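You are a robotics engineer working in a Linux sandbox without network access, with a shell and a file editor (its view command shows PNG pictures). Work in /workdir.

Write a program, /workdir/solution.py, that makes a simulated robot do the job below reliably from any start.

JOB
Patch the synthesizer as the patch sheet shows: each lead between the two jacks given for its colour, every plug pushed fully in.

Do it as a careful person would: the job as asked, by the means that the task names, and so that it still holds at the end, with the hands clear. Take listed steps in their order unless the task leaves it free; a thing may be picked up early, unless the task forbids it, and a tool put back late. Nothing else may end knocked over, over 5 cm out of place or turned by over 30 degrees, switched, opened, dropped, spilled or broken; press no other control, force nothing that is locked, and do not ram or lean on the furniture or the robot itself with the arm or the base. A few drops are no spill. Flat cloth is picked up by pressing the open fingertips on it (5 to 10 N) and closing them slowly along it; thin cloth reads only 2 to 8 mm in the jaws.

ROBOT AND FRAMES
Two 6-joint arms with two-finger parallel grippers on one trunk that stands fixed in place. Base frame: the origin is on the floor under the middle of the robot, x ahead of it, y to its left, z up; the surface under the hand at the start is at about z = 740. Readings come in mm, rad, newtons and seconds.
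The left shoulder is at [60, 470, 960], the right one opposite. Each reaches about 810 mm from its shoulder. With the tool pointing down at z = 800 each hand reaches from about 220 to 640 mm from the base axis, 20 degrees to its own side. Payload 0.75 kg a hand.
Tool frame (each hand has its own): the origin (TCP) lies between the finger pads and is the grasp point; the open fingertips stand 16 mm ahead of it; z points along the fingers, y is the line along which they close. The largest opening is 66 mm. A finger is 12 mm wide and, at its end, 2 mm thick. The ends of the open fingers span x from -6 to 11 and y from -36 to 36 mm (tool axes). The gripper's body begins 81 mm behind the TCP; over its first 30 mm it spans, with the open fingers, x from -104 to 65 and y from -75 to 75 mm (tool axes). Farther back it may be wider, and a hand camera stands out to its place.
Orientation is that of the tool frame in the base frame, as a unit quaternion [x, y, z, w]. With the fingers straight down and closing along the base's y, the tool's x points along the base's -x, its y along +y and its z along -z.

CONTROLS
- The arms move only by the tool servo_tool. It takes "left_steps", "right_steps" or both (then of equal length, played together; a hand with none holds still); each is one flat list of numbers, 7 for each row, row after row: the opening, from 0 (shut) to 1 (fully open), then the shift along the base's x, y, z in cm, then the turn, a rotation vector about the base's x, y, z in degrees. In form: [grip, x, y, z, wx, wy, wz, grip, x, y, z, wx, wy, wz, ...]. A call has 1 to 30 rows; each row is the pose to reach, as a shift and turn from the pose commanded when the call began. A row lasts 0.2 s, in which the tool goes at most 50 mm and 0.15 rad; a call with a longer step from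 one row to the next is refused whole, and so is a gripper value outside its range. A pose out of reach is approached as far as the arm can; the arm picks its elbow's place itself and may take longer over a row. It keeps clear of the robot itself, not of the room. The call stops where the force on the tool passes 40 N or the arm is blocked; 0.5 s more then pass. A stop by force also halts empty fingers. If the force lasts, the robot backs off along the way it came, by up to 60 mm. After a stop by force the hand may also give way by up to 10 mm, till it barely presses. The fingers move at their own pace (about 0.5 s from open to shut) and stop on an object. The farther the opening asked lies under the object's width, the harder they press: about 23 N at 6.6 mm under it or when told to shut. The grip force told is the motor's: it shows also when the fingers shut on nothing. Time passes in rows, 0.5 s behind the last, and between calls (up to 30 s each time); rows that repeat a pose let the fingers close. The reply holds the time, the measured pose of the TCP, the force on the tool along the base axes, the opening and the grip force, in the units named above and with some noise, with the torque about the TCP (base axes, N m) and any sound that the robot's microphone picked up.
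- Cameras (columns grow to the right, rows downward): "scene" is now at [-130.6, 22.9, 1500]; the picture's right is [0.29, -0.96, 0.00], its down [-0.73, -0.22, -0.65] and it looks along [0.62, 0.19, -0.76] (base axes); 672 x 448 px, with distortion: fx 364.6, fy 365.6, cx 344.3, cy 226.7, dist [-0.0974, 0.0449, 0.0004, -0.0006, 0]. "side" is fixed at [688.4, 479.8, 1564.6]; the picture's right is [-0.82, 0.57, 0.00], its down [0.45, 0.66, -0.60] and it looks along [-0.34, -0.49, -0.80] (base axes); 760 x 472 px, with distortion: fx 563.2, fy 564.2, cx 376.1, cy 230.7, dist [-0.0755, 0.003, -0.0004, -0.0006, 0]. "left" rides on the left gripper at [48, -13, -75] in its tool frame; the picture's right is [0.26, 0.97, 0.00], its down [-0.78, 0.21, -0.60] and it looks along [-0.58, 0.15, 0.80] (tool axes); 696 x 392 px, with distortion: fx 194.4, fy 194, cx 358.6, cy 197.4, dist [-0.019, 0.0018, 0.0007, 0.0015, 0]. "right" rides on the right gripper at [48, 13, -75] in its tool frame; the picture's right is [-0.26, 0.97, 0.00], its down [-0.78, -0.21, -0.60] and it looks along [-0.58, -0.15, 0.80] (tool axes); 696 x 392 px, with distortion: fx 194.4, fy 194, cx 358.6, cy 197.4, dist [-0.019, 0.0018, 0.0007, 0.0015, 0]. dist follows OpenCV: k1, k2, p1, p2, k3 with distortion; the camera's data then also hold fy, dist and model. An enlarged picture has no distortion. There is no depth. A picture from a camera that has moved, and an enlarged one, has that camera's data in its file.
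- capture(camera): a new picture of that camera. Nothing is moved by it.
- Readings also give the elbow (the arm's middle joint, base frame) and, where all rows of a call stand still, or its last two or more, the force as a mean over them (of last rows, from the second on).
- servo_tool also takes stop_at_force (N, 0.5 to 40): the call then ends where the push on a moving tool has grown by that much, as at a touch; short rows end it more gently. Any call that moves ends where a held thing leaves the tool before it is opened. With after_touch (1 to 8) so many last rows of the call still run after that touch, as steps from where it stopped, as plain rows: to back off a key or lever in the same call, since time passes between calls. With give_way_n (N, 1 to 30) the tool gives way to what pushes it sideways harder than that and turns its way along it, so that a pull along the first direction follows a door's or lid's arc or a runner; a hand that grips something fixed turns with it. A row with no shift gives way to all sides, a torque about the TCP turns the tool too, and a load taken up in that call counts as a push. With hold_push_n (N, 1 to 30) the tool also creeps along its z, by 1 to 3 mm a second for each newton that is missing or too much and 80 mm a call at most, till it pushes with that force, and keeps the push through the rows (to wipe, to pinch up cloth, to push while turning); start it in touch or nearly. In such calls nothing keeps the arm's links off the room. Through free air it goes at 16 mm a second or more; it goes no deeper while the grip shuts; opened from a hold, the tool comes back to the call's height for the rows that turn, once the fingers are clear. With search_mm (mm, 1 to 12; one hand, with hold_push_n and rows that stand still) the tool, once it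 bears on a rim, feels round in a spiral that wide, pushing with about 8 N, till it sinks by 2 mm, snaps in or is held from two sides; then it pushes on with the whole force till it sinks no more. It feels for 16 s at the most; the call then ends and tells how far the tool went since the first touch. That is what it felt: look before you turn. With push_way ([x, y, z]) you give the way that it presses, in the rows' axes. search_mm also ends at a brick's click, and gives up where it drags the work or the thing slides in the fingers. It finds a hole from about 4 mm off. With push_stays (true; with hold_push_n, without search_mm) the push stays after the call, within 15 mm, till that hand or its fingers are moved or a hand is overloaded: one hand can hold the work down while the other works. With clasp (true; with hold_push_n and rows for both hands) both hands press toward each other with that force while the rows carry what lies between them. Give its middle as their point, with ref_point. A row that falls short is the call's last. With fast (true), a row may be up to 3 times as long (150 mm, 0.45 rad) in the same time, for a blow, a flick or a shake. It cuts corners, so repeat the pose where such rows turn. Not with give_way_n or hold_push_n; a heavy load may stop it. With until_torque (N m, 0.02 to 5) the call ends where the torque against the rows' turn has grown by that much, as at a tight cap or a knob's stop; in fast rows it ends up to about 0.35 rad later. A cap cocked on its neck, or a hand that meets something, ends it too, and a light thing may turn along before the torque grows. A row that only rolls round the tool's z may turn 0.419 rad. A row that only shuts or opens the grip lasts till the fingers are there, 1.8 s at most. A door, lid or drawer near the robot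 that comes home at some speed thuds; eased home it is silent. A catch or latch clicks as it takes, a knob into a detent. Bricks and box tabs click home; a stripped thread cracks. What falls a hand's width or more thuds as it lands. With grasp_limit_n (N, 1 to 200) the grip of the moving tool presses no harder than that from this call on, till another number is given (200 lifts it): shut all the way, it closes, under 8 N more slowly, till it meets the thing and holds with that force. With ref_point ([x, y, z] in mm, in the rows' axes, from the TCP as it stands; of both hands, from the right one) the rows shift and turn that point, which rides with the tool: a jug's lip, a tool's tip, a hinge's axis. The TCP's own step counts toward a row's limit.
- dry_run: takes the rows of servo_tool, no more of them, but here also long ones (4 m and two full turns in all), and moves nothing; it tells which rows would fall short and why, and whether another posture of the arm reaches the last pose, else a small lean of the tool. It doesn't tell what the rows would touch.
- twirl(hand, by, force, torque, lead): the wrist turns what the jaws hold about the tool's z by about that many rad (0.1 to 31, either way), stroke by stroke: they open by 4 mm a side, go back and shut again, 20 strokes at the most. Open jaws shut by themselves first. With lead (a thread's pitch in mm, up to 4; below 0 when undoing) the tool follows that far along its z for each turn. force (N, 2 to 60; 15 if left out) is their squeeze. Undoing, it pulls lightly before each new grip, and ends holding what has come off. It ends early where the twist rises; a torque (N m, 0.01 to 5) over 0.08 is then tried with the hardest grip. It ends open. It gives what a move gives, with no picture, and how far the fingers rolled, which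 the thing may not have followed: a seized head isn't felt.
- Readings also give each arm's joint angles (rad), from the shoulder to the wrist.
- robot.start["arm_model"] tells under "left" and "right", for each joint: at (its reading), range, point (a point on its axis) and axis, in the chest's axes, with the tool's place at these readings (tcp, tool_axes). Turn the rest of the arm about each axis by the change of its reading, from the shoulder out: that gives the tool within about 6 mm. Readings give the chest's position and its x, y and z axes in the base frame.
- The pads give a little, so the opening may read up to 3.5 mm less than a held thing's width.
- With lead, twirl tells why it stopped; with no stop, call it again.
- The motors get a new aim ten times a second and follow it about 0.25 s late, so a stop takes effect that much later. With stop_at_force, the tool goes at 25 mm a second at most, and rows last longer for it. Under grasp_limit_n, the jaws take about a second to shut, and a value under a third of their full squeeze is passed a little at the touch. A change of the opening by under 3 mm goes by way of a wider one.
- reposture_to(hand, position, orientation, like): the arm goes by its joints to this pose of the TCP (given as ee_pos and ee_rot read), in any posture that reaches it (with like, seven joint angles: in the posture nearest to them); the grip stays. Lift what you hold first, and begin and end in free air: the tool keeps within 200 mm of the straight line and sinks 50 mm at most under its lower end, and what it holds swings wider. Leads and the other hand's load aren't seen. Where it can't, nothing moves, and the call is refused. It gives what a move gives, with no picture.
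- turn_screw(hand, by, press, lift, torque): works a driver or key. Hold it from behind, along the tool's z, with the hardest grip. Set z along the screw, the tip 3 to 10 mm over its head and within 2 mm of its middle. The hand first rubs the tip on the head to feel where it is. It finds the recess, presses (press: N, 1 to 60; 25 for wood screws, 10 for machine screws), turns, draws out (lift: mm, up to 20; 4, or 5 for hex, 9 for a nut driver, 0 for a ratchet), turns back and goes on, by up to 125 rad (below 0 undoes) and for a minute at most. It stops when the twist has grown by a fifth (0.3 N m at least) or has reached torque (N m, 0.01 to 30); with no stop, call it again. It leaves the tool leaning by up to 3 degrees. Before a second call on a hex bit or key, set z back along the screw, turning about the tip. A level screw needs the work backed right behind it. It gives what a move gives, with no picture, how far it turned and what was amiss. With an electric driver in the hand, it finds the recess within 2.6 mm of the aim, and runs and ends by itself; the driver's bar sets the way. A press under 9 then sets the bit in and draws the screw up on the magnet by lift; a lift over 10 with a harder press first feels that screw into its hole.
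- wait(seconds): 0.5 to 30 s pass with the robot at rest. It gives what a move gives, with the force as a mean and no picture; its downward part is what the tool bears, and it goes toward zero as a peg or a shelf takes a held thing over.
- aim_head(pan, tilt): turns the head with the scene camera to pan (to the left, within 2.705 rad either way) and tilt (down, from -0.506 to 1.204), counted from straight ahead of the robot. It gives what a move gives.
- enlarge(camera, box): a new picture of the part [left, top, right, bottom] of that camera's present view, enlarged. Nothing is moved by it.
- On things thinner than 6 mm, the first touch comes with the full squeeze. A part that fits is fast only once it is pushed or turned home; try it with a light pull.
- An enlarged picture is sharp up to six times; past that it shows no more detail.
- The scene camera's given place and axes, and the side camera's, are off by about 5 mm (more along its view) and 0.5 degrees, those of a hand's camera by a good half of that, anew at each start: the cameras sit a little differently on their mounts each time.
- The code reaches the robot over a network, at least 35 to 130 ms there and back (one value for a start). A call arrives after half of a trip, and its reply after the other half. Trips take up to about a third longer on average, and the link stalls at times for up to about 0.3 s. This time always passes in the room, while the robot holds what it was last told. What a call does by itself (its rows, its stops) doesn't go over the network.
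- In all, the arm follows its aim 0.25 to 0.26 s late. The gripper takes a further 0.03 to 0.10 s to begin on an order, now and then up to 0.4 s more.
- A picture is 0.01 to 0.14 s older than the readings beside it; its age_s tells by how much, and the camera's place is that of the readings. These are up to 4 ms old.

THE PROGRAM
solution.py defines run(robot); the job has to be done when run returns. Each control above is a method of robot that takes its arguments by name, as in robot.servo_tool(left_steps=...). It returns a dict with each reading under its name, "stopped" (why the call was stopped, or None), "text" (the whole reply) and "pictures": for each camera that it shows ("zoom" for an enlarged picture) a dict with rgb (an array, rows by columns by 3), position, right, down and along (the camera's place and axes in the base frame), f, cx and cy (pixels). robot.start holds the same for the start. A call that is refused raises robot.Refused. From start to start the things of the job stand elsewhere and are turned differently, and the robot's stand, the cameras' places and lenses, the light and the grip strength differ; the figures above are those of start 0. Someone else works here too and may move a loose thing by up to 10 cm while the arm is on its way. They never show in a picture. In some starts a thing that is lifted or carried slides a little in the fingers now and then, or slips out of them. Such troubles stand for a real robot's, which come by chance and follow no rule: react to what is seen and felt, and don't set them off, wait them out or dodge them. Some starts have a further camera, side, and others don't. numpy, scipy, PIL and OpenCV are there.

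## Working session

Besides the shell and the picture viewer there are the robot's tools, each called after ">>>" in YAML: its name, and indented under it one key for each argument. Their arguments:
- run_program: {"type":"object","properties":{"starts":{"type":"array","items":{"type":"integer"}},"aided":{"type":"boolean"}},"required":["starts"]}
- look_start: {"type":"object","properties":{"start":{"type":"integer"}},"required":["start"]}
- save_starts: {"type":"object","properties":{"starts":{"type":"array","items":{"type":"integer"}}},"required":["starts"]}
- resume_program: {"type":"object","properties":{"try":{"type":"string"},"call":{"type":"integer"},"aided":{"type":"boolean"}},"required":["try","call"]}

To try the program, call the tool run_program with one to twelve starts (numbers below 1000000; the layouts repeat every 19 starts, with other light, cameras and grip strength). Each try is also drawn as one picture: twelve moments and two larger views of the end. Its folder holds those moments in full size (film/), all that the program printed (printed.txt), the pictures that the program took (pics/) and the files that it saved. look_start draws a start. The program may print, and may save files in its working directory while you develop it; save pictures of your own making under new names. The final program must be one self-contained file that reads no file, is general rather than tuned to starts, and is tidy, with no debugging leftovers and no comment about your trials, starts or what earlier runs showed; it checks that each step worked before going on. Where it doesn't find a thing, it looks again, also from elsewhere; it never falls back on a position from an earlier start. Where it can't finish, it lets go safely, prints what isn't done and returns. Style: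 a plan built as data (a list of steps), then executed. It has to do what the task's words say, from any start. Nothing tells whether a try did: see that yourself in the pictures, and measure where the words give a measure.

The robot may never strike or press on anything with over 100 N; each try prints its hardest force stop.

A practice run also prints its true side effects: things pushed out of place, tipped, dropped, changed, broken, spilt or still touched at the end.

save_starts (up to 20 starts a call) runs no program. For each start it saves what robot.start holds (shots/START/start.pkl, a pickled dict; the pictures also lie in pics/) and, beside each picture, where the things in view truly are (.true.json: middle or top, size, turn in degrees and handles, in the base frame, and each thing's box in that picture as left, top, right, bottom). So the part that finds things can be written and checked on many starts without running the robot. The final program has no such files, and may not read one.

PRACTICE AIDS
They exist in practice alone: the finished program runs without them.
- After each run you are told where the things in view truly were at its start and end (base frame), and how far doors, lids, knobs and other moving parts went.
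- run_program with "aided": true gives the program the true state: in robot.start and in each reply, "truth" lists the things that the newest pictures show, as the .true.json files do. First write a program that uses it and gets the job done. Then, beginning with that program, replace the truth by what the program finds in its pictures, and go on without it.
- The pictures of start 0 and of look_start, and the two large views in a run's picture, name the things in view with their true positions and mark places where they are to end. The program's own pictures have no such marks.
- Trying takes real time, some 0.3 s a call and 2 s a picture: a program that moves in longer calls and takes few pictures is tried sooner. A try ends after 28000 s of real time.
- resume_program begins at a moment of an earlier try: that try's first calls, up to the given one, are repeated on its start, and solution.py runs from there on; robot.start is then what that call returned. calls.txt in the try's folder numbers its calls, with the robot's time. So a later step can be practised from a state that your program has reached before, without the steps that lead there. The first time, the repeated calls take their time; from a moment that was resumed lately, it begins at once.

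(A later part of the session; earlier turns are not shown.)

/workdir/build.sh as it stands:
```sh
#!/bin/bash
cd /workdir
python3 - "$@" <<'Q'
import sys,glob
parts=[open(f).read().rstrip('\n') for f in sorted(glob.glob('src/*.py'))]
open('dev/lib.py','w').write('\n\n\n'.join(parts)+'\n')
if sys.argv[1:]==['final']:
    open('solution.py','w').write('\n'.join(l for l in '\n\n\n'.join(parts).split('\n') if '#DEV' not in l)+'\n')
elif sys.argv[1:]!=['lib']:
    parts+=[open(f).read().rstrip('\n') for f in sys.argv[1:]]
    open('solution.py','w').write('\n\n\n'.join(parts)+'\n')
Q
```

>>> run_program:
  starts: [327,329,315]
  aided: true

```text
start 327: the program ran to its end; ended at 425 s after 257 calls; force stops 0; side effects: none; picture: runs/072_start327/film.png
truly, at the start (base frame, mm): red patch lead middle [351.0, 23.0, 742.0]; red plug middle [325.0, 113.0, 745.0], turned 3.0 degrees; red plug middle [369.0, 115.0, 745.0], turned 3.0 degrees; blue patch lead middle [264.0, 129.0, 742.0]; blue plug middle [286.0, 221.0, 745.0], turned -27.0 degrees; blue plug middle [325.0, 201.0, 745.0], turned -27.0 degrees; yellow patch lead middle [389.0, -173.0, 742.0]; yellow plug middle [355.0, -261.0, 745.0], turned 146.0 degrees; yellow plug middle [319.0, -236.0, 745.0], turned 146.0 degrees; green patch lead middle [539.0, -247.0, 742.0]; green plug middle [474.0, -316.0, 745.0], turned 123.0 degrees; green plug middle [450.0, -279.0, 745.0], turned 123.0 degrees; purple patch lead middle [217.0, -181.0, 742.0]; purple plug middle [258.0, -265.0, 745.0], turned -167.0 degrees; purple plug middle [215.0, -275.0, 745.0], turned -167.0 degrees; amp knob middle [512.0, -200.0, 799.0], turned to 135.0 degrees (shut 0.0, open 270.0)
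truly, at the end (base frame, mm): red patch lead middle [422.0, 171.0, 761.0]; red plug middle [508.0, 222.0, 747.0], turned -104.0 degrees; red plug middle [463.0, 233.0, 746.0], turned -13.0 degrees; blue patch lead middle [462.0, 253.0, 745.0]; blue plug middle [425.0, 174.0, 750.0], turned -10.0 degrees; blue plug middle [387.0, 311.0, 747.0], turned -128.0 degrees; yellow patch lead middle [384.0, -23.0, 769.0]; yellow plug middle [336.0, -96.0, 746.0], turned 146.0 degrees; yellow plug middle [367.0, 62.0, 748.0], turned 164.0 degrees; green patch lead middle [287.0, -78.0, 745.0]; green plug middle [384.0, -15.0, 748.0], turned -70.0 degrees; green plug middle [358.0, -111.0, 746.0], turned -72.0 degrees; purple patch lead middle [432.0, -32.0, 792.0]; purple plug middle [364.0, -101.0, 759.0], turned 106.0 degrees; purple plug middle [383.0, 66.0, 748.0], turned 20.0 degrees; red knob middle [330.0, 390.0, 748.0], turned -90.0 degrees
truly, parts that move: amp knob turns from 0 (shut) to 270 (open) degrees: 135 at the start, 135 to 135 on the way, 135 at the end; lfo knob turns from 0 (shut) to 270 (open) degrees: 135 at the start, 135 to 135 on the way, 135 at the end; filter knob turns from 0 (shut) to 270 (open) degrees: 135 at the start, 135 to 135 on the way, 135 at the end; brown mailer left inner wall turns from 90 (shut) to 0 (open) degrees: 0 at the start, 0 to 0 on the way, 0 at the end; brown mailer left wall top turns from 90 (shut) to 0 (open) degrees: -0 at the start, -0 to -0 on the way, -0 at the end; clock knob turns from 0 (shut) to 270 (open) degrees: 135 at the start, 135 to 135 on the way, 135 at the end

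start 329: the program ran to its end; ended at 396 s after 237 calls; force stops 0; side effects: none; picture: runs/072_start329/film.png
truly, at the start (base frame, mm): red patch lead middle [344.0, 9.0, 742.0]; red plug middle [336.0, 104.0, 745.0], turned -6.0 degrees; red plug middle [379.0, 94.0, 745.0], turned -7.0 degrees; blue patch lead middle [310.0, -13.0, 744.0]; blue plug middle [257.0, 64.0, 745.0], turned 24.0 degrees; blue plug middle [291.0, 78.0, 746.0], turned 21.0 degrees; yellow patch lead middle [341.0, -168.0, 742.0]; yellow plug middle [372.0, -257.0, 745.0], turned -174.0 degrees; yellow plug middle [328.0, -262.0, 745.0], turned -174.0 degrees; green patch lead middle [528.0, -354.0, 742.0]; green plug middle [434.0, -345.0, 745.0], turned 70.0 degrees; green plug middle [449.0, -303.0, 745.0], turned 70.0 degrees; purple patch lead middle [273.0, -144.0, 742.0]; purple plug middle [290.0, -237.0, 745.0], turned 177.0 degrees; purple plug middle [246.0, -235.0, 745.0], turned 177.0 degrees; brown mailer left back ear middle [404.0, -448.0, 741.0], turned to 0.0 degrees (shut 90.0, open 0.0)
truly, at the end (base frame, mm): red patch lead middle [363.0, -209.0, 763.0]; red plug middle [315.0, -329.0, 746.0], turned -179.0 degrees; red plug middle [330.0, -82.0, 746.0], turned 20.0 degrees; blue patch lead middle [372.0, -21.0, 746.0]; blue plug middle [341.0, -157.0, 751.0], turned 159.0 degrees; blue plug middle [312.0, 109.0, 747.0], turned 15.0 degrees; yellow patch lead middle [370.0, -127.0, 749.0]; yellow plug middle [303.0, -239.0, 747.0], turned 140.0 degrees; yellow plug middle [313.0, -13.0, 747.0], turned 23.0 degrees; green patch lead middle [391.0, -221.0, 766.0]; green plug middle [372.0, -127.0, 749.0], turned -41.0 degrees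; green plug middle [325.0, -255.0, 746.0], turned -26.0 degrees; purple patch lead middle [409.0, -218.0, 767.0]; purple plug middle [369.0, -319.0, 746.0], turned 143.0 degrees; purple plug middle [311.0, -159.0, 745.0], turned 69.0 degrees; red knob middle [330.0, 390.0, 748.0], turned -90.0 degrees
truly, parts that move: brown mailer left back ear turns from 90 (shut) to 0 (open) degrees: 0 at the start, 0 to 0 on the way, 0 at the end; lfo knob turns from 0 (shut) to 270 (open) degrees: 135 at the start, 135 to 135 on the way, 135 at the end; filter knob turns from 0 (shut) to 270 (open) degrees: 135 at the start, 135 to 135 on the way, 135 at the end; brown mailer left inner wall turns from 90 (shut) to 0 (open) degrees: 0 at the start, 0 to 0 on the way, 0 at the end; amp knob turns from 0 (shut) to 270 (open) degrees: 135 at the start, 135 to 135 on the way, 135 at the end; clock knob turns from 0 (shut) to 270 (open) degrees: 135 at the start, 135 to 135 on the way, 135 at the end

start 315: the program ran to its end; ended at 416 s after 250 calls; force stops 1, the hardest at 41 N; side effects: pd white knob tipped; pd white knob was pushed out of place; picture: runs/072_start315/film.png
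truly, at the start (base frame, mm): red patch lead middle [359.0, 189.0, 742.0]; red plug middle [319.0, 275.0, 745.0], turned 11.0 degrees; red plug middle [362.0, 283.0, 745.0], turned 11.0 degrees; blue patch lead middle [246.0, 179.0, 742.0]; blue plug middle [236.0, 273.0, 745.0], turned -7.0 degrees; blue plug middle [280.0, 268.0, 745.0], turned -7.0 degrees; yellow patch lead middle [288.0, 54.0, 742.0]; yellow plug middle [355.0, -12.0, 745.0], turned -148.0 degrees; yellow plug middle [318.0, -35.0, 745.0], turned -148.0 degrees; green patch lead middle [640.0, -173.0, 742.0]; green plug middle [552.0, -208.0, 745.0], turned 98.0 degrees; green plug middle [546.0, -164.0, 745.0], turned 98.0 degrees; purple patch lead middle [370.0, -94.0, 742.0]; purple plug middle [370.0, -188.0, 745.0], turned 167.0 degrees; purple plug middle [327.0, -178.0, 745.0], turned 167.0 degrees; oscillator knob middle [506.0, 127.0, 799.0], turned to 135.0 degrees (shut 0.0, open 270.0)
truly, at the end (base frame, mm): red patch lead middle [372.0, 94.0, 764.0]; red plug middle [332.0, -42.0, 746.0], turned -177.0 degrees; red plug middle [352.0, 233.0, 746.0], turned 19.0 degrees; blue patch lead middle [312.0, 301.0, 755.0]; blue plug middle [345.0, 438.0, 748.0], turned -16.0 degrees; blue plug middle [368.0, 173.0, 746.0], turned -150.0 degrees; yellow patch lead middle [275.0, 179.0, 744.0]; yellow plug middle [278.0, 312.0, 748.0], turned -8.0 degrees; yellow plug middle [380.0, 90.0, 745.0], turned -127.0 degrees; green patch lead middle [423.0, -179.0, 744.0]; green plug middle [357.0, -270.0, 745.0], turned 127.0 degrees; green plug middle [339.0, -106.0, 747.0], turned 39.0 degrees; purple patch lead middle [419.0, -273.0, 746.0]; purple plug middle [361.0, -335.0, 748.0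], turned 69.0 degrees; purple plug middle [339.0, -162.0, 746.0], turned 25.0 degrees; white knob middle [308.0, 439.0, 749.0], turned -96.0 degrees
truly, parts that move: oscillator knob turns from 0 (shut) to 270 (open) degrees: 135 at the start, 135 to 135 on the way, 135 at the end; lfo knob turns from 0 (shut) to 270 (open) degrees: 135 at the start, 135 to 135 on the way, 135 at the end; filter knob turns from 0 (shut) to 270 (open) degrees: 135 at the start, 135 to 135 on the way, 135 at the end; amp knob turns from 0 (shut) to 270 (open) degrees: 135 at the start, 135 to 135 on the way, 135 at the end; brown mailer left inner wall turns from 90 (shut) to 0 (open) degrees: 0 at the start, 0 to 0 on the way, -0 at the end; brown mailer left wall top turns from 90 (shut) to 0 (open) degrees: 0 at the start, 0 to 0 on the way, 0 at the end; clock knob turns from 0 (shut) to 270 (open) degrees: 135 at the start, 135 to 135 on the way, 135 at the end
```

```bash
cd /workdir; ./build.sh final; for R in $(ls -d runs/072_*); do echo $R; grep -E "LAID|lay down|overhang|SETBACK|END|rror:|CAPPED" $R/out.txt | cut -c1-100 | sed 's/ T\[.*//;t' | tr '\n' '|' | cut -c1-1100; echo; grep LAID $R/out.txt | cut -c1-90; done
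```

```text
runs/072_start315
45  lay down [ 339.3 -238.3  748.1] h-90d-0|49   overhang 0.0|58 LAID green 225|71  lay down [ 339.5 -264.3  748.1] h90d-0|75   overhang 0.0|84 LAID purple 225|97  lay down [332.5 434.8 748.1] h91d0|100 SETBACK stopped in row 9 (left hand): the force on the tool passed its limit at 41 N (the readin|111 LAID blue 225|124  lay down [ 339.9 -115.2  748.1] h91d-0|129   overhang 0.0|138 LAID green 225|152  lay down [303.8 334.4 748.1] h91d0|158   overhang 0.0|167 LAID yellow 225|180  lay down [338.9 -39.2 748.1] h-89d0|184   overhang 0.0|193 LAID red 225|211  lay down [ 340.6 -165.2  748.1] h91d0|215   overhang 0.0|224 LAID purple 225|237  lay down [332.5 434.8 748.1] h91d0|241   overhang 0.0|250 LAID blue 225|250 END real 407 cpu 56|

58 LAID green 225 T[385 -88 746]h-1d2 T[ 342 -246  745]h-61d0
84 LAID purple 225 T[ 353 -340  749]h30d0 T[ 338 -259  746]h90d2
111 LAID blue 225 T[290 221 746]h-143d4 T[337 446 746]h119d2
138 LAID green 225 T[ 356 -271  745]h-139d0 T[ 338 -108  746]h122d4
167 LAID yellow 225 T[310 340 748]h92d17 T[388  87 746]h-63d2
193 LAID red 225 T[331 -42 746]h-84d0 T[346 214 746]h110d0
224 LAID purple 225 T[ 361 -335  748]h159d0 T[ 339 -162  746]h115d5
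250 LAID blue 225 T[345 438 748]h74d11 T[368 173 746]h-60d0
runs/072_start327
41  lay down [ 311.4 -157.4  748.1] h-102d-0|46   overhang 0.0|55 LAID green 217|74  lay down [383.9  64.6 748.1] h71d-0|79   overhang 0.0|88 LAID purple 217|101  lay down [390.8 273.3 748.1] h71d-0|105   overhang 0.0|114 LAID blue 217|128  lay down [383.9  64.6 748.1] h71d-0|132   overhang 0.0|141 LAID green 217|154  lay down [367.9  17.2 748.1] h71d-0|158   overhang 0.0|167 LAID yellow 217|184  lay down [348.  148.6 748.1] h-107d0|189   overhang 0.0|198 LAID red 217|212  lay down [383.5  58.5 748.1] h73d-0|217   overhang 0.0|226 LAID purple 217|243  lay down [405.4 131.4 748.1] h-107d0|246 SETBACK stopped in row 6 (left hand): the held thing left the tool; the commanded pose is now th|257 LAID blue 217|257 END real 463 cpu 60|

55 LAID green 217 T[ 307 -176  746]h-120d0 T[337 -15 746]h-136d1
88 LAID purple 217 T[388  68 748]h26d11 T[ 305 -141  745]h-64d0
114 LAID blue 217 T[292 110 748]h-177d11 T[399 279 746]h98d2
141 LAID green 217 T[390  80 748]h50d16 T[ 361 -114  746]h-12d0
167 LAID yellow 217 T[368  24 747]h66d4 T[ 363 -167  747]h-27d6
198 LAID red 217 T[510 250 746]h-13d0 T[353 146 747]h-96d9
226 LAID purple 217 T[ 364 -101  759]h-164d48 T[383  66 748]h110d17
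257 LAID blue 217 T[425 174 750]h80d-3 T[387 311 747]h-38d-6
runs/072_start329
41  lay down [ 323.6 -362.   748.1] h-89d-0|45   overhang 0.0|54 LAID green 211|67  lay down [ 352.3 -311.2  748.1] h-89d0|71   overhang 0.0|80 LAID purple 211|93  lay down [ 323.6 -362.   748.1] h-89d-0|97   overhang 0.0|106 LAID blue 211|119  lay down [310.5 161.9 748.1] h91d0|124   overhang 0.0|133 LAID green 211|146  lay down [ 292.3 -312.7  748.1] h-89d0|150   overhang 167.49121|150  lay down [314.2  11.9 748.1] h91d0|154   overhang 0.0|163 LAID yellow 211|176  lay down [ 322.3 -312.   748.1] h-89d-0|180   overhang 0.0|189 LAID red 211|200 SETBACK the fingers did not close on the purple plug alone|210 LAID purple 211|224  lay down [311.7 111.9 748.1] h91d-0|228   overhang 0.0|237 LAID blue 211|237 END real 481 cpu 57|

54 LAID green 211 T[ 403 -216  746]h1d4 T[ 335 -381  749]h-64d2
80 LAID purple 211 T[ 363 -321  748]h-120d13 T[ 325 -139  754]h168d22
106 LAID blue 211 T[ 334 -375  750]h-107d10 T[ 329 -114  749]h119d15
133 LAID green 211 T[ 295 -103  746]h-117d1 T[313 159 748]h102d17
163 LAID yellow 211 T[ 312 -242  747]h-113d7 T[316   7 747]h104d10
189 LAID red 211 T[ 327 -332  747]h-103d6 T[330 -77 746]h97d0
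210 LAID purple 211 T[ 366 -321  747]h-126d6 T[ 313 -158  746]h159d-2
237 LAID blue 211 T[ 341 -157  751]h-111d10 T[312 109 747]h105d6
```

```bash
cd /workdir && cat src/60_grasp.py
```

```text
# ---------------------------------------------------------------- choosing grasps and stances

Grasp = namedtuple("Grasp", "cost held side")
Stance = namedtuple("Stance", "cost facing")
Raking = namedtuple("Raking", "cost over start end")

ACROSS = np.array([0.0, 1.0, 0.0])
TOWARD_CAMERA = unit([0.45, 0.0, -0.89])
HOVER = np.array([-10.0, 0.0, 24.0])
FINGERTIPS = np.array([2.7, 0.0, 16.0])
GRIP_POINT, GRIP_ALONG = np.array([1.0, 0.0, 11.8]), 15.0

# A held plug's tilt from the tool's x toward its z, in degrees. Near the usual one the hand can plug it in while its
# camera sees the jack. From farther off it can be swivelled there; held the other way round, it can only be moved.
USUAL_TILT = 35
PLUGGING_TILTS = (35, 30, 40, 45, 25)
SWIVELLING_TILTS = (*PLUGGING_TILTS, 15, 5, -5, -15, -25, 55, 65)
MOVING_TILTS = (*SWIVELLING_TILTS, 180, 195, 210)


def held_plug(tilt=USUAL_TILT, roll=0):
    """A plug in the tool's axes, as deep between the fingertips as a table allows them when they roll round it."""
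    way = np.array([np.cos(np.radians(tilt)), 0, np.sin(np.radians(tilt))])
    up = np.sign(way[0]) * np.array([way[2], 0, -way[0]])
    depth = min((corner - GRIP_POINT) @ up for corner in FINGER_EDGES[2]) + PLUG_HALF
    return Plug(GRIP_POINT + (depth - max(abs(roll) / 6, 1.5 * (tilt < 20))) * up + GRIP_ALONG * way, way)


def tilt_of(held):
    return np.degrees(np.arctan2(held.way[2], held.way[0]))


def fit_for_plugging(held, leeway=21):
    return abs(tilt_of(held) - USUAL_TILT) < leeway


def swivelled(held):
    """How a plug is about to be held once it has been swivelled."""
    return held_plug(np.clip(tilt_of(held), 23, 38))


def grasp_pose(held, side, plug, back=0.0):
    """The tool's pose with a plug where it is to be held, closing along side; or so far back from there."""
    R = axes(plug.way, side) @ axes(held.way, ACROSS).T
    return Pose(R, plug.middle + R @ (back * TOWARD_CAMERA - held.middle))


def level_side(held, plug):
    return np.sign(held.way[0]) * unit(np.cross(plug.way - [1e-3, 0, 0], UP))


def level_pose(held, plug):
    return grasp_pose(held, level_side(held, plug), plug)


def awkwardness(hand, bench, poses, opening):
    """A cost for going to the last of these poses through the others; infinite where the hand can't."""
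    ease = np.inf
    for pose in poses[::-1]:
        ease = min(ease, hand.chain.ease(pose))
        if ease < 0.7:
            return np.inf
    clearance = min(bench.clearance(hand, pose, opening) for pose in poses)
    return 3 / ease ** 2 + max(10 - clearance, 0) ** 2 / 25 if clearance > 0 else np.inf


def best_grasp(hand, bench, plug, tilts, rolls=None, near=None):
    """The easiest grasp of a plug, if need be one that is turned little from the pose near; or None."""
    flat = plug.way[2] > -0.2
    best = Grasp(np.inf, None, None)
    for tilt, roll in product(tilts, rolls or sorted(range(-18, 19, 6) if flat else range(-165, 181, 15), key=abs)):
        held = held_plug(tilt, roll * flat)
        side = rotation(np.radians(roll) * plug.way) @ level_side(held, plug)
        poses = [grasp_pose(held, side, plug, back) for back in (60, 25, 0)]
        unusual = abs(tilt - USUAL_TILT)
        cost = min((unusual / 6.5) ** 2, 6 + unusual / 30) + (side[2] / (0.12 if flat else 0.5)) ** 2
        cost += near.turn_to(poses[0]) / 20 if near else 0
        if cost < best.cost and poses[0].R[2, 2] < -0.3:
            cost += awkwardness(hand, bench, poses, PICK_OPENING)
            best = min(best, Grasp(cost, held, side), key=lambda grasp: grasp.cost)
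    return best if best.held else None


def best_raking(hand, bench, plug):
    """The easiest way to set the shut fingertips behind a plug and draw it away from the synthesizer; or None."""
    away, rakings = unit(bench.outward(plug.middle)), []
    for behind, lean, sense in product((8, 5, 2), (0, 0.3, 0.55, 0.7), (1, -1)):
        R = axes(-UP - lean * away, sense * np.cross(UP, away))
        start = Pose(R, plug.middle - behind * away - 3 * UP - R @ FINGERTIPS)
        poses = [start.shifted(40 * UP + 15 * away), start, start.shifted(50 * away)]
        rakings.append(Raking(8 - behind + awkwardness(hand, bench, poses, 0), *poses))
    best = min(rakings, key=lambda raking: raking.cost)
    return best if best.cost < np.inf else None


def upright(held, tip):
    """The tool's pose, facing along x, with its plug pointing down and the plug's tip at a place."""
    R = axes(-UP, [1, 0, 0]) @ axes(held.way, UP).T
    return Pose(R, tip - R @ held.tip)


def jack_axes(jack, facing):
    return Pose(rotation(facing * UP), JACKS[jack])


def best_stance(hand, bench, held, colour, jack):
    """The easiest way to face a jack with a held plug, as an angle in the panel's axes; or None."""
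    held, stances = held if fit_for_plugging(held) else swivelled(held), []
    for aside in range(-70, 71, 5):
        frame = bench.panel @ jack_axes(jack, np.radians(90 + aside))
        poses = [frame @ upright(held, tip) for tip in (HOVER, -PIN * UP)]
        cost = (aside / 35) ** 2 + awkwardness(hand, bench, poses, RELEASE_OPENING)
        if cost < np.inf:
            cost += bench.tangle(poses[-1], {**bench.seated, jack: colour})
        stances.append(Stance(cost, np.radians(90 + aside)))
    return min(stances) if min(stances).cost < np.inf else None


def laying_start(pose, held):
    """Where a hanging lead has to begin, so that it is laid out behind its plug on the way to a pose."""
    return pose.shifted(-150 * pose.R @ held.way + 285 * UP)


def best_place(bench, anchor, cost_of):
    """The best place for a plug to lie, by what its lead would come to lie on and by a further cost; or None.

    anchor is where the lead's other end is plugged in, if it is.
    """
    places = []
    for x, y, angle in product(range(-350, 351, 50), range(-210, -119, 30), np.radians(range(0, 360, 30))):
        plug = Plug([x, y, TABLE_Z + PLUG_HALF - PANEL_Z], heading(angle)).moved(bench.panel)
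        cost = 40 * bench.litter(plug.middle, 35) + 15 * bench.litter(plug.at(-110), 60)
        if anchor is None:
            cost += max(y + 140, y - 220 * np.sin(angle) + 140, 0) / 15
            cost += max(bench.edge + 115 - plug.at([0, -220])[:, 0].min(), 0) ** 2 / 200
        else:
            away = (plug.shoulder - anchor) * [1, 1, 0]
            cost += ((np.linalg.norm(away) - 135) / 20) ** 2 + (angle_between(away, plug.way) / 25) ** 2
        places.append((cost, plug))
    best = (np.inf, None)
    for cost, plug in sorted(places, key=lambda place: place[0]):
        if cost < best[0]:
            best = min(best, (cost + cost_of(plug), plug), key=lambda place: place[0])
    log('  place cost', round(best[0], 1), best[1] and (best[1].middle, describe(best[1]))) #DEV
    return best[1]


def best_swivelling(hand, bench, held, anchor):
    """The poses through which the hand leans back, as far as it can, with a held plug flat on the table; or None."""
    first, last = (tilt_of(held), 40) if tilt_of(held) < USUAL_TILT else (30, 30)
    helds = [held_plug(tilt) for tilt in np.linspace(first, last, int((last - first) / 14) + 2)]

    def cost_of(plug):
        poses = [level_pose(helds[end], plug).shifted(rise * UP) for end, rise in product((0, -1), (80, 3))]
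        return awkwardness(hand, bench, poses, RELEASE_OPENING)

    place = best_place(bench, anchor, cost_of)
    return place and [level_pose(each, place) for each in helds]


def best_laying(hand, bench, held, anchor, takers, shunned):
    """The pose in which to lay a held plug down so that one of the takers can grasp it for plugging, or None.

    The plug of an anchored lead is leant on its pin, and may fall flat. A free lead has to be drawn out
    all the way, or it would curl toward the table's edge. Poses near the shunned ones are avoided.
    """
    def resting(plug):
        return plug if anchor is None else Plug(plug.shoulder + 6 * UP, plug.way - 0.7 * UP)

    def regrasping(plug):
        grasps = [best_grasp(taker, bench, plug, [35, 25, 5, -15], [0]) for taker in takers]
        return min([grasp.cost for grasp in grasps if grasp] + [20])

    def cost_of(plug):
        pose = level_pose(held, resting(plug))
        cost = awkwardness(hand, bench, [pose.shifted(80 * UP), pose.shifted(6 * UP)], PICK_OPENING)
        if cost == np.inf:
            return cost
        if anchor is None:
            start = laying_start(pose, held)
            cost += (np.linalg.norm(hand.raised(start).t - start.t) / 15) ** 2
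        cost += 10 * sum(np.linalg.norm(pose.t - other.t) < 60 for other in shunned)
        return cost + regrasping(plug) + regrasping(resting(plug))

    place = best_place(bench, anchor, cost_of)
    return place and level_pose(held, resting(place)).shifted(3 * UP)
```

```bash
cd /workdir && cat src/80_job.py && diff -r src src_061 | head -300
```

```text
# ---------------------------------------------------------------- the job

Choice = namedtuple("Choice", "cost hand plug grasp jack")
Step = namedtuple("Step", "colour jacks ends")

# The tries that a step has, and how many more are used up by one that searches in vain or tugs at the synthesizer.
TRIES, FORFEIT = 20, 2

# The ways to set a lead's free end down, one after the other: how far toward its own jack, where along
# the panel's y, and by how many degrees the hand rolls, so that the cable hangs to that side.
LANDINGS = [(35, -185, 0), (130, -160, 40), (-130, -160, -40), (80, -185, 40)]

# How hard the free end may be to take up after each of these landings, and what is assumed where it doesn't show.
BEARABLE_COSTS, UNSEEN_COST = (7, 8, 9, 10, 14, 14, 14, 20, 30, 30, 30, 30), 12


class Patcher:
    def __init__(self, robot):
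        self.robot = robot
        self.troubles = (Setback, robot.Refused, np.linalg.LinAlgError, cv2.error)
        self.hands = [Hand(robot, name) for name in ("left", "right")]
        self.bench = Bench(robot)
        self.tries_left, self.tried, self.landings = {}, [], cycle(LANDINGS)

    def let_go(self, hand):
        """Opens the fingers a little, draws them off whatever they are at and parks the hand."""
        for rise in (20, -5, 60):
            try:
                if hand.grip < RELEASE_OPENING:
                    hand.set_grip(RELEASE_OPENING)
                if hand.pose.t[2] < PANEL_Z + ARCH_HEIGHT:
                    hand.draw_back(rise)
                hand.park()
                return
            except self.troubles as trouble:
                print(f"Drawing back: {trouble}")
                log('SETBACK let_go', trouble) #DEV
                snapshot(self) #DEV

    def attempt(self, action, subject):
        """Does one thing; whatever comes of it, the hands are clear afterwards."""
        try:
            action(subject)
        except self.troubles as trouble:
            print(f"Setback: {trouble}")
            log('SETBACK', trouble, truth(getattr(subject, 'colour', ''))) #DEV
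            snapshot(self) #DEV
        for hand in self.hands:
            self.let_go(hand)

    def calibrate(self, hand):
        """Shows the panel to the hand's camera, to tie the hand's readings to the scene camera's."""
        bench, held = self.bench, held_plug()
        for module in ("LFO", "OSC", "CLOCK") if hand.name == "left" else ("FILTER", "ENV", "AMP"):
            jack = f"{module} OUT"
            stance = best_stance(hand, bench, held, None, jack)
            if stance:
                pose = bench.panel @ jack_axes(jack, stance.facing) @ upright(held, HOVER + [20, 0, 5])
                hand.travel(hand.raised(pose, PANEL_Z + 130), hand.raised(pose))
                tool = hand.over_panel(hand.look(held.at(0), 2), bench.picture, bench.panel.inv() @ hand.pose, True)
                if tool:
                    hand.chain.calibrate(hand.joints, bench.panel @ tool)
                    hand.take(hand.reply)
                    log('drift', hand.name, hand.chain.shift, np.degrees(hand.chain.error[3:])) #DEV
                    return

    def review(self, plan):
        """Notes which of the plan's jacks hold their plug, where it is not home, and which leads are trapped."""
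        bench = self.bench
        view = bench.view_panel() or bench.find_panel()
        colours, wanted = Colours(view.rgb), {jack: step.colour for step in plan for jack in step.jacks}
        heights = {jack: bench.seat_height(view, colours, jack, colour) for jack, colour in wanted.items()}
        before = set(bench.seated) #DEV
        bench.seated = {jack: wanted[jack] for jack in wanted if heights[jack] is not None}
        bench.proud = {jack: heights[jack] for jack in bench.seated if heights[jack] > 1.9}
        bench.trapped = [colour for colour in HUES
                         if colour not in bench.seated.values() and bench.runs_under(view, colours, colour)]
        log('GONE', before ^ set(bench.seated), bench.proud) if bench.proud or before != set(bench.seated) else None #DEV

    def far_eyes(self):
        yield self.bench.head
        if "side" in self.robot.start["pictures"]:
            yield Eye(self.robot, "side").tied_to(self.bench.panel)

    def viewpoints(self):
        """The cameras to look for a plug with, one after the other."""
        yield from self.far_eyes()
        for hand, x in product(self.hands, (self.bench.panel.t[0], 260)):
            lookout = Pose(rotation([0, -0.5, 0]) @ hand.rest.R, [x, 0.35 * hand.rest.t[1], hand.rest.t[2]])
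            hand.travel(hand.raised(lookout))
            yield Eye(self.robot, hand.name, hand.pose @ hand.mount)
            hand.park()

    def stances(self, hand, step, held=held_plug()):
        """How the hand would face each open jack of a step, if it can."""
        stances = {jack: best_stance(hand, self.bench, held, step.colour, jack)
                   for jack in step.jacks if jack not in self.bench.seated}
        log(' stances', hand.name, {j: (round(s.cost, 1), round(np.degrees(s.facing) - 90)) for j, s in stances.items() if s}) #DEV
        return {jack: stance for jack, stance in stances.items() if stance}

    def best_choice(self, step, plugs):
        """The best way to go on with these plugs, or None; without a jack if the plug must first be laid elsewhere.

        A lead's first plug goes to the harder jack, since its second one has to be taken as it lies.
        """
        stances = {hand: self.stances(hand, step) for hand in self.hands}
        if not any(stances.values()):
            raise Setback(f"no hand can get at the jacks of the {step.colour} lead")
        hardship = {jack: np.mean([min(own[jack].cost, 8) if jack in own else 8 for own in stances.values()])
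                    for jack in step.jacks}
        choices = []
        for hand, (plug, crowding) in product(self.hands, plugs):
            doubt = 30 * crowding + 20 * max(plug.misfit - 0.45, 0)
            doubt += 2 * self.tries_at(plug, self.hands) + 5 * self.tries_at(plug, [hand])
            grasp = best_grasp(hand, self.bench, plug, self.tilts(step))
            for jack, stance in self.stances(hand, step, grasp.held).items() if grasp else ():
                cost = stance.cost + 0.5 * (max(hardship.values()) - hardship[jack])
                choices.append(Choice(doubt + grasp.cost + cost, hand, plug, grasp, jack))
            if grasp := best_grasp(hand, self.bench, plug, MOVING_TILTS):
                choices.append(Choice(doubt + grasp.cost + 17, hand, plug, grasp, None))
            elif raking := plug.misfit < 0.5 and best_raking(hand, self.bench, plug):
                choices.append(Choice(doubt + raking.cost + 40, hand, plug, raking, None))
        return min(choices, key=lambda choice: choice.cost, default=None)

    def tilts(self, step):
        """An anchored lead springs back when its plug is laid elsewhere, so that plug is rather swivelled."""
        return PLUGGING_TILTS if self.anchor(step) is None else SWIVELLING_TILTS

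    def anchor(self, step):
        """Where one end of a step's lead is plugged in, or None."""
        return next((self.bench.panel(JACKS[jack]) for jack in step.jacks if jack in self.bench.seated), None)

    def tries_at(self, plug, hands):
        return sum(tried.hand in hands and np.linalg.norm(plug.middle - tried.plug.middle) < 20 for tried in self.tried)

    def choices(self, step):
        """The best choice for a plug that stands proud of its jack, then for the loose ones from each viewpoint."""
        bench = self.bench
        for jack in set(step.jacks) & set(bench.proud):
            log('UNPLUG', jack) #DEV
            self.tries_left[step] -= FORFEIT
            del bench.seated[jack]
            yield self.best_choice(step, [Loose(Plug(bench.panel(JACKS[jack]) + bench.proud[jack] * UP, -UP), 0)])
            bench.seated[jack] = step.colour
        doubtful = [tried.plug for tried in self.tried if tried.plug.misfit > 0.5]
        shunned = [plug for plug in doubtful if self.tries_at(plug, self.hands) > 1]
        for worst in (0.62, 0.8):
            for eye in self.viewpoints():
                if plugs := bench.loose_plugs(eye, step.colour, worst, shunned):
                    log(' eye', eye.camera, [round(float(p.crowding), 2) for p in plugs], 'truth', truth(step.colour)) #DEV
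                    yield self.best_choice(step, plugs)

    def choose(self, step):
        choice = next(filter(None, self.choices(step)), None)
        if choice is None:
            self.tried.clear()
            self.tries_left[step] -= FORFEIT
            raise Setback(f"no {step.colour} plug can be found and grasped")
        log(' choice', choice.hand.name, choice.plug.at(-11), describe(choice.plug), *(['RAKE'] if isinstance(choice.grasp, Raking) else ['tilt', round(tilt_of(choice.grasp.held)), choice.grasp.side]), round(choice.grasp.cost, 1), choice.jack) #DEV
        self.tried.append(choice)
        for hand in self.hands:
            hand.park()
        return choice

    def hoisting(self, hand):
        """The way up, to peel a lead off whatever holds it, and on to where it hangs before the synthesizer."""
        x, y, z = self.bench.panel.inv()(hand.pose.t)
        place = self.bench.panel([x, min(y, -140), z])
        place[0] = max(place[0], self.bench.edge + 80)
        return [hand.raised(hand.pose, TABLE_Z + 220), hand.raised(Pose(hand.pose.R, place), TABLE_Z + 310)]

    def lower(self, hand, held, step, shunned):
        """Lowers a held plug to the table; a free lead is laid out behind it. Returns the pose that it chose."""
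        anchor = self.anchor(step)
        takers = [taker for taker in self.hands if self.stances(taker, step)] or self.hands
        for held in (held_plug(tilt_of(held)), held_plug()):
            if pose := best_laying(hand, self.bench, held, anchor, takers, shunned):
                break
        else:
            raise Setback(f"there is no place to lay the {step.colour} plug")
        log(' lay down', pose(held.middle), describe(held.moved(pose))) #DEV
        path = [hand.raised(hand.pose, PANEL_Z + 70)]
        if anchor is None:
            path = [*self.hoisting(hand), *[hand.raised(laying_start(pose, held))] * 3]
        hand.travel(*path, hand.raised(pose, TABLE_Z + 90), pace=20)
        hand.move(pose, pace=10)
        hand.ease_off()
        return pose

    def lay_down(self, hand, held, step):
        """Lays a held plug where it can be grasped better, and anew if its lead could slide off the table."""
        shunned = []
        for _ in range(4):
            shunned.append(self.lower(hand, held, step, shunned))
            if self.anchor(step) is not None or not hand.holds_plug() or not self.bench.overhangs(step.colour):
                return

    def set_straight(self, hand, held, step):
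        """Swivels the held plug of an anchored lead if it needs that. Returns it as it is held then."""
        anchor = self.anchor(step)
        if anchor is not None and abs(tilt_of(held)) < 80 and not fit_for_plugging(held, 14):
            if poses := best_swivelling(hand, self.bench, held, anchor):
                log(' SWIVEL', round(tilt_of(held))) #DEV
                return swivel(hand, step.colour, held, poses)
        return held

    def free_end_cost(self, insertion, step):
        """How hard it would be to take the lead's other plug to its jack, as it lies now.

        It must not lie on the panel, where the fingers would take up other leads with it.
        """
        bench = self.bench
        bench.seated[insertion.jack] = step.colour
        try:
            for eye in self.far_eyes():
                if plugs := bench.loose_plugs(eye, step.colour, 0.55, [insertion.held.moved(insertion.hand.pose)]):
                    choice = self.best_choice(step, plugs)
                    log(' LANDED', eye.camera, plugs[0].plug.at(-11), describe(plugs[0].plug), round(float(plugs[0].crowding), 2), choice and (choice.jack, round(choice.grasp.cost, 1), round(choice.cost, 1)), truth(step.colour)) #DEV
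                    if choice is None or choice.plug.middle[2] > PANEL_Z:
                        return np.inf
                    return choice.grasp.cost if choice.jack else choice.cost
            log(' LANDED unseen', truth(step.colour)) #DEV
            return UNSEEN_COST
        finally:
            del bench.seated[insertion.jack]

    def carry(self, insertion, step):
        """Brings the plug over its jack. On the way, a lead's free end is set down in front of the synthesizer."""
        hand, x = insertion.hand, JACKS[insertion.jack][0]
        hover, near = insertion.pose(HOVER), hand.raised(insertion.pose(HOVER + [-35, 0, 15]))
        if self.anchor(step) is not None:
            hand.travel(hand.raised(hand.pose.toward(near, 0.3), near.t[2]), near, hover, pace=20)
            return
        toward, way_up = np.sign(np.mean([JACKS[jack][0] for jack in step.jacks]) - x), self.hoisting(hand)
        for (aside, y, roll), bearable in zip(self.landings, BEARABLE_COSTS):
            R = rotation(np.radians(toward * roll) * insertion.frame.R[:, 0]) @ hover.R
            over = hand.raised(Pose(R, self.bench.panel([x + toward * aside, y, 0])), TABLE_Z + 300)
            way_down = [hand.raised(over.shifted(-70 * UP)), near]
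            hand.travel(*way_up, over, over, over, *way_down, hover, pace=20)
            if not hand.holds_plug() or self.free_end_cost(insertion, step) < bearable:
                return
            insertion.check_grip()
            way_up = [*way_down[::-1], over]

    def plug_in(self, step):
        """Plugs one more end of a lead in, or moves it to where that can be done."""
        bench = self.bench
        _, hand, plug, grasp, jack = self.choose(step)
        if isinstance(grasp, Raking):
            rake(hand, step.colour, plug, grasp)
            return
        try:
            held = pick(hand, bench, step.colour, plug, grasp, [self.tilts(step)] * bool(jack) + [MOVING_TILTS])
        except self.troubles:
            bench.seated.update(dict.fromkeys(set(step.jacks) & set(bench.proud), step.colour))
            raise
        if step.colour in bench.trapped:
            draw_out(hand, bench, step.colour, plug)
        held = self.set_straight(hand, held, step) if jack else held
        stance = jack and fit_for_plugging(held) and best_stance(hand, bench, held, step.colour, jack)
        if stance:
            insertion = Insertion(hand, bench, step.colour, jack, held, stance.facing)
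            try:
                self.carry(insertion, step)
                insertion.run()
                bench.seated[jack] = step.colour
                self.tried, self.landings = [], cycle(LANDINGS)
                return
            except self.troubles as trouble:
                print(f"At {jack}: {trouble}")
                log('SETBACK insertion', trouble, truth(step.colour)) #DEV
                snapshot(self) #DEV
                held = insertion.held
                if insertion.tip()[2] < -3:
                    hand.lift(20)
        if hand.holds_plug():
            self.lay_down(hand, held, step)

    def done(self, step):
        return len(set(step.jacks) & set(self.bench.seated) - set(self.bench.proud)) >= step.ends

    def carry_out(self, plan):
        """Works on the first step that the panel doesn't show done, till no such step has a try left."""
        self.tries_left = dict.fromkeys(plan, TRIES)
        self.review(plan)
        while step := next((step for step in plan if self.tries_left[step] > 0 and not self.done(step)), None):
            log('STEP', step, clock()) #DEV
            self.tries_left[step] -= 1
            self.attempt(self.plug_in, step)
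            self.review(plan)


def make_plan(patch):
    """The steps in order.

    The leads go from left to right, so that no plug bars the way to a later jack. But a short one, whose cable
    stands upright, goes before the neighbour that would sag over its jacks.
    """
    def rank(colour):
        left, right = sorted(JACKS[jack][0] for jack in patch[colour])
        return left - 70 * (right - left < 70)

    return [Step(colour, patch[colour], ends) for colour in sorted(patch, key=rank) for ends in (1, 2)]


def run(robot):
    patcher = Patcher(robot)
    plan = []
    try:
        for hand in patcher.hands:
            hand.park()
        patcher.bench.find_panel()
        patcher.bench.find_edge()
        plan = make_plan(patcher.bench.read_patch())
        for hand in patcher.hands:
            patcher.attempt(patcher.calibrate, hand)
        patcher.carry_out(plan)
    except patcher.troubles as trouble:
        print(f"Giving up: {trouble}")
    patched = [step.colour for step in plan if step.ends == 2 and patcher.done(step)]
    missing = [colour for colour in HUES if colour not in patched]
    print("Not patched: " + ", ".join(missing) if missing else "Every lead is patched.")
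diff -r src/55_bench.py src_061/55_bench.py
105,112d104
<     def overhangs(self, colour):
<         """Whether a lead reaches the table's front edge, over which its own weight may draw it."""
<         view = self.head.look([self.edge + 60, 0, TABLE_Z], 800)
<         strip = panel_grid(1, (8, 340)) + [self.edge + 10, 0, TABLE_Z + CABLE_RADIUS]
<         shown = sample(Colours(view.rgb).mask(colour).astype(np.float32), view.project(strip)).sum()
<         log('  overhang', shown, truth(colour)) #DEV
<         return shown > 12
< 
137c129
<         if plug.misfit < (1.0 if known else 0.6) and -2 < plug.shoulder[2] < PIN:
---
>         if plug.misfit < 0.6 and -2 < plug.shoulder[2] < PIN:
diff -r src/60_grasp.py src_061/60_grasp.py
161c161
< def best_laying(hand, bench, held, anchor, takers, shunned):
---
> def best_laying(hand, bench, held, anchor, takers):
164,165c164
<     The plug of an anchored lead is leant on its pin, and may fall flat. A free lead has to be drawn out
<     all the way, or it would curl toward the table's edge. Poses near the shunned ones are avoided.
---
>     The plug of an anchored lead is leant on its pin, and may fall flat.
177,183c176
<         if cost == np.inf:
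<             return cost
<         if anchor is None:
<             start = laying_start(pose, held)
<             cost += (np.linalg.norm(hand.raised(start).t - start.t) / 15) ** 2
<         cost += 10 * sum(np.linalg.norm(pose.t - other.t) < 60 for other in shunned)
<         return cost + regrasping(plug) + regrasping(resting(plug))
---
>         return cost + regrasping(plug) + regrasping(resting(plug)) if cost < np.inf else cost
diff -r src/80_job.py src_061/80_job.py
5,7c5
< 
< # The tries that a step has, and how many more are used up by one that searches in vain or tugs at the synthesizer.
< TRIES, FORFEIT = 20, 2
---
> TRIES = 20
23c21
<         self.tries_left, self.tried, self.landings = {}, [], cycle(LANDINGS)
---
>         self.tried, self.landings = [], cycle(LANDINGS)
141d138
<             self.tries_left[step] -= FORFEIT
157d153
<             self.tries_left[step] -= FORFEIT
172,173c168,169
<     def lower(self, hand, held, step, shunned):
<         """Lowers a held plug to the table; a free lead is laid out behind it. Returns the pose that it chose."""
---
>     def lay_down(self, hand, held, step):
>         """Lays a held plug where it can be grasped better; a free lead is laid out behind it."""
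177c173
<             if pose := best_laying(hand, self.bench, held, anchor, takers, shunned):
---
>             if pose := best_laying(hand, self.bench, held, anchor, takers):
188,196d183
<         return pose
< 
<     def lay_down(self, hand, held, step):
<         """Lays a held plug where it can be grasped better, and anew if its lead could slide off the table."""
<         shunned = []
<         for _ in range(4):
<             shunned.append(self.lower(hand, held, step, shunned))
<             if self.anchor(step) is not None or not hand.holds_plug() or not self.bench.overhangs(step.colour):
<                 return
252,256c239
<         try:
<             held = pick(hand, bench, step.colour, plug, grasp, [self.tilts(step)] * bool(jack) + [MOVING_TILTS])
<         except self.troubles:
<             bench.seated.update(dict.fromkeys(set(step.jacks) & set(bench.proud), step.colour))
<             raise
---
>         held = pick(hand, bench, step.colour, plug, grasp, [self.tilts(step)] * bool(jack) + [MOVING_TILTS])
284c267
<         self.tries_left = dict.fromkeys(plan, TRIES)
---
>         tries = dict.fromkeys(plan, TRIES)
286c269
<         while step := next((step for step in plan if self.tries_left[step] > 0 and not self.done(step)), None):
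---
>         while step := next((step for step in plan if tries[step] and not self.done(step)), None):
288c271
<             self.tries_left[step] -= 1
---
>             tries[step] -= 1
Only in src_061: solution_final.txt
```

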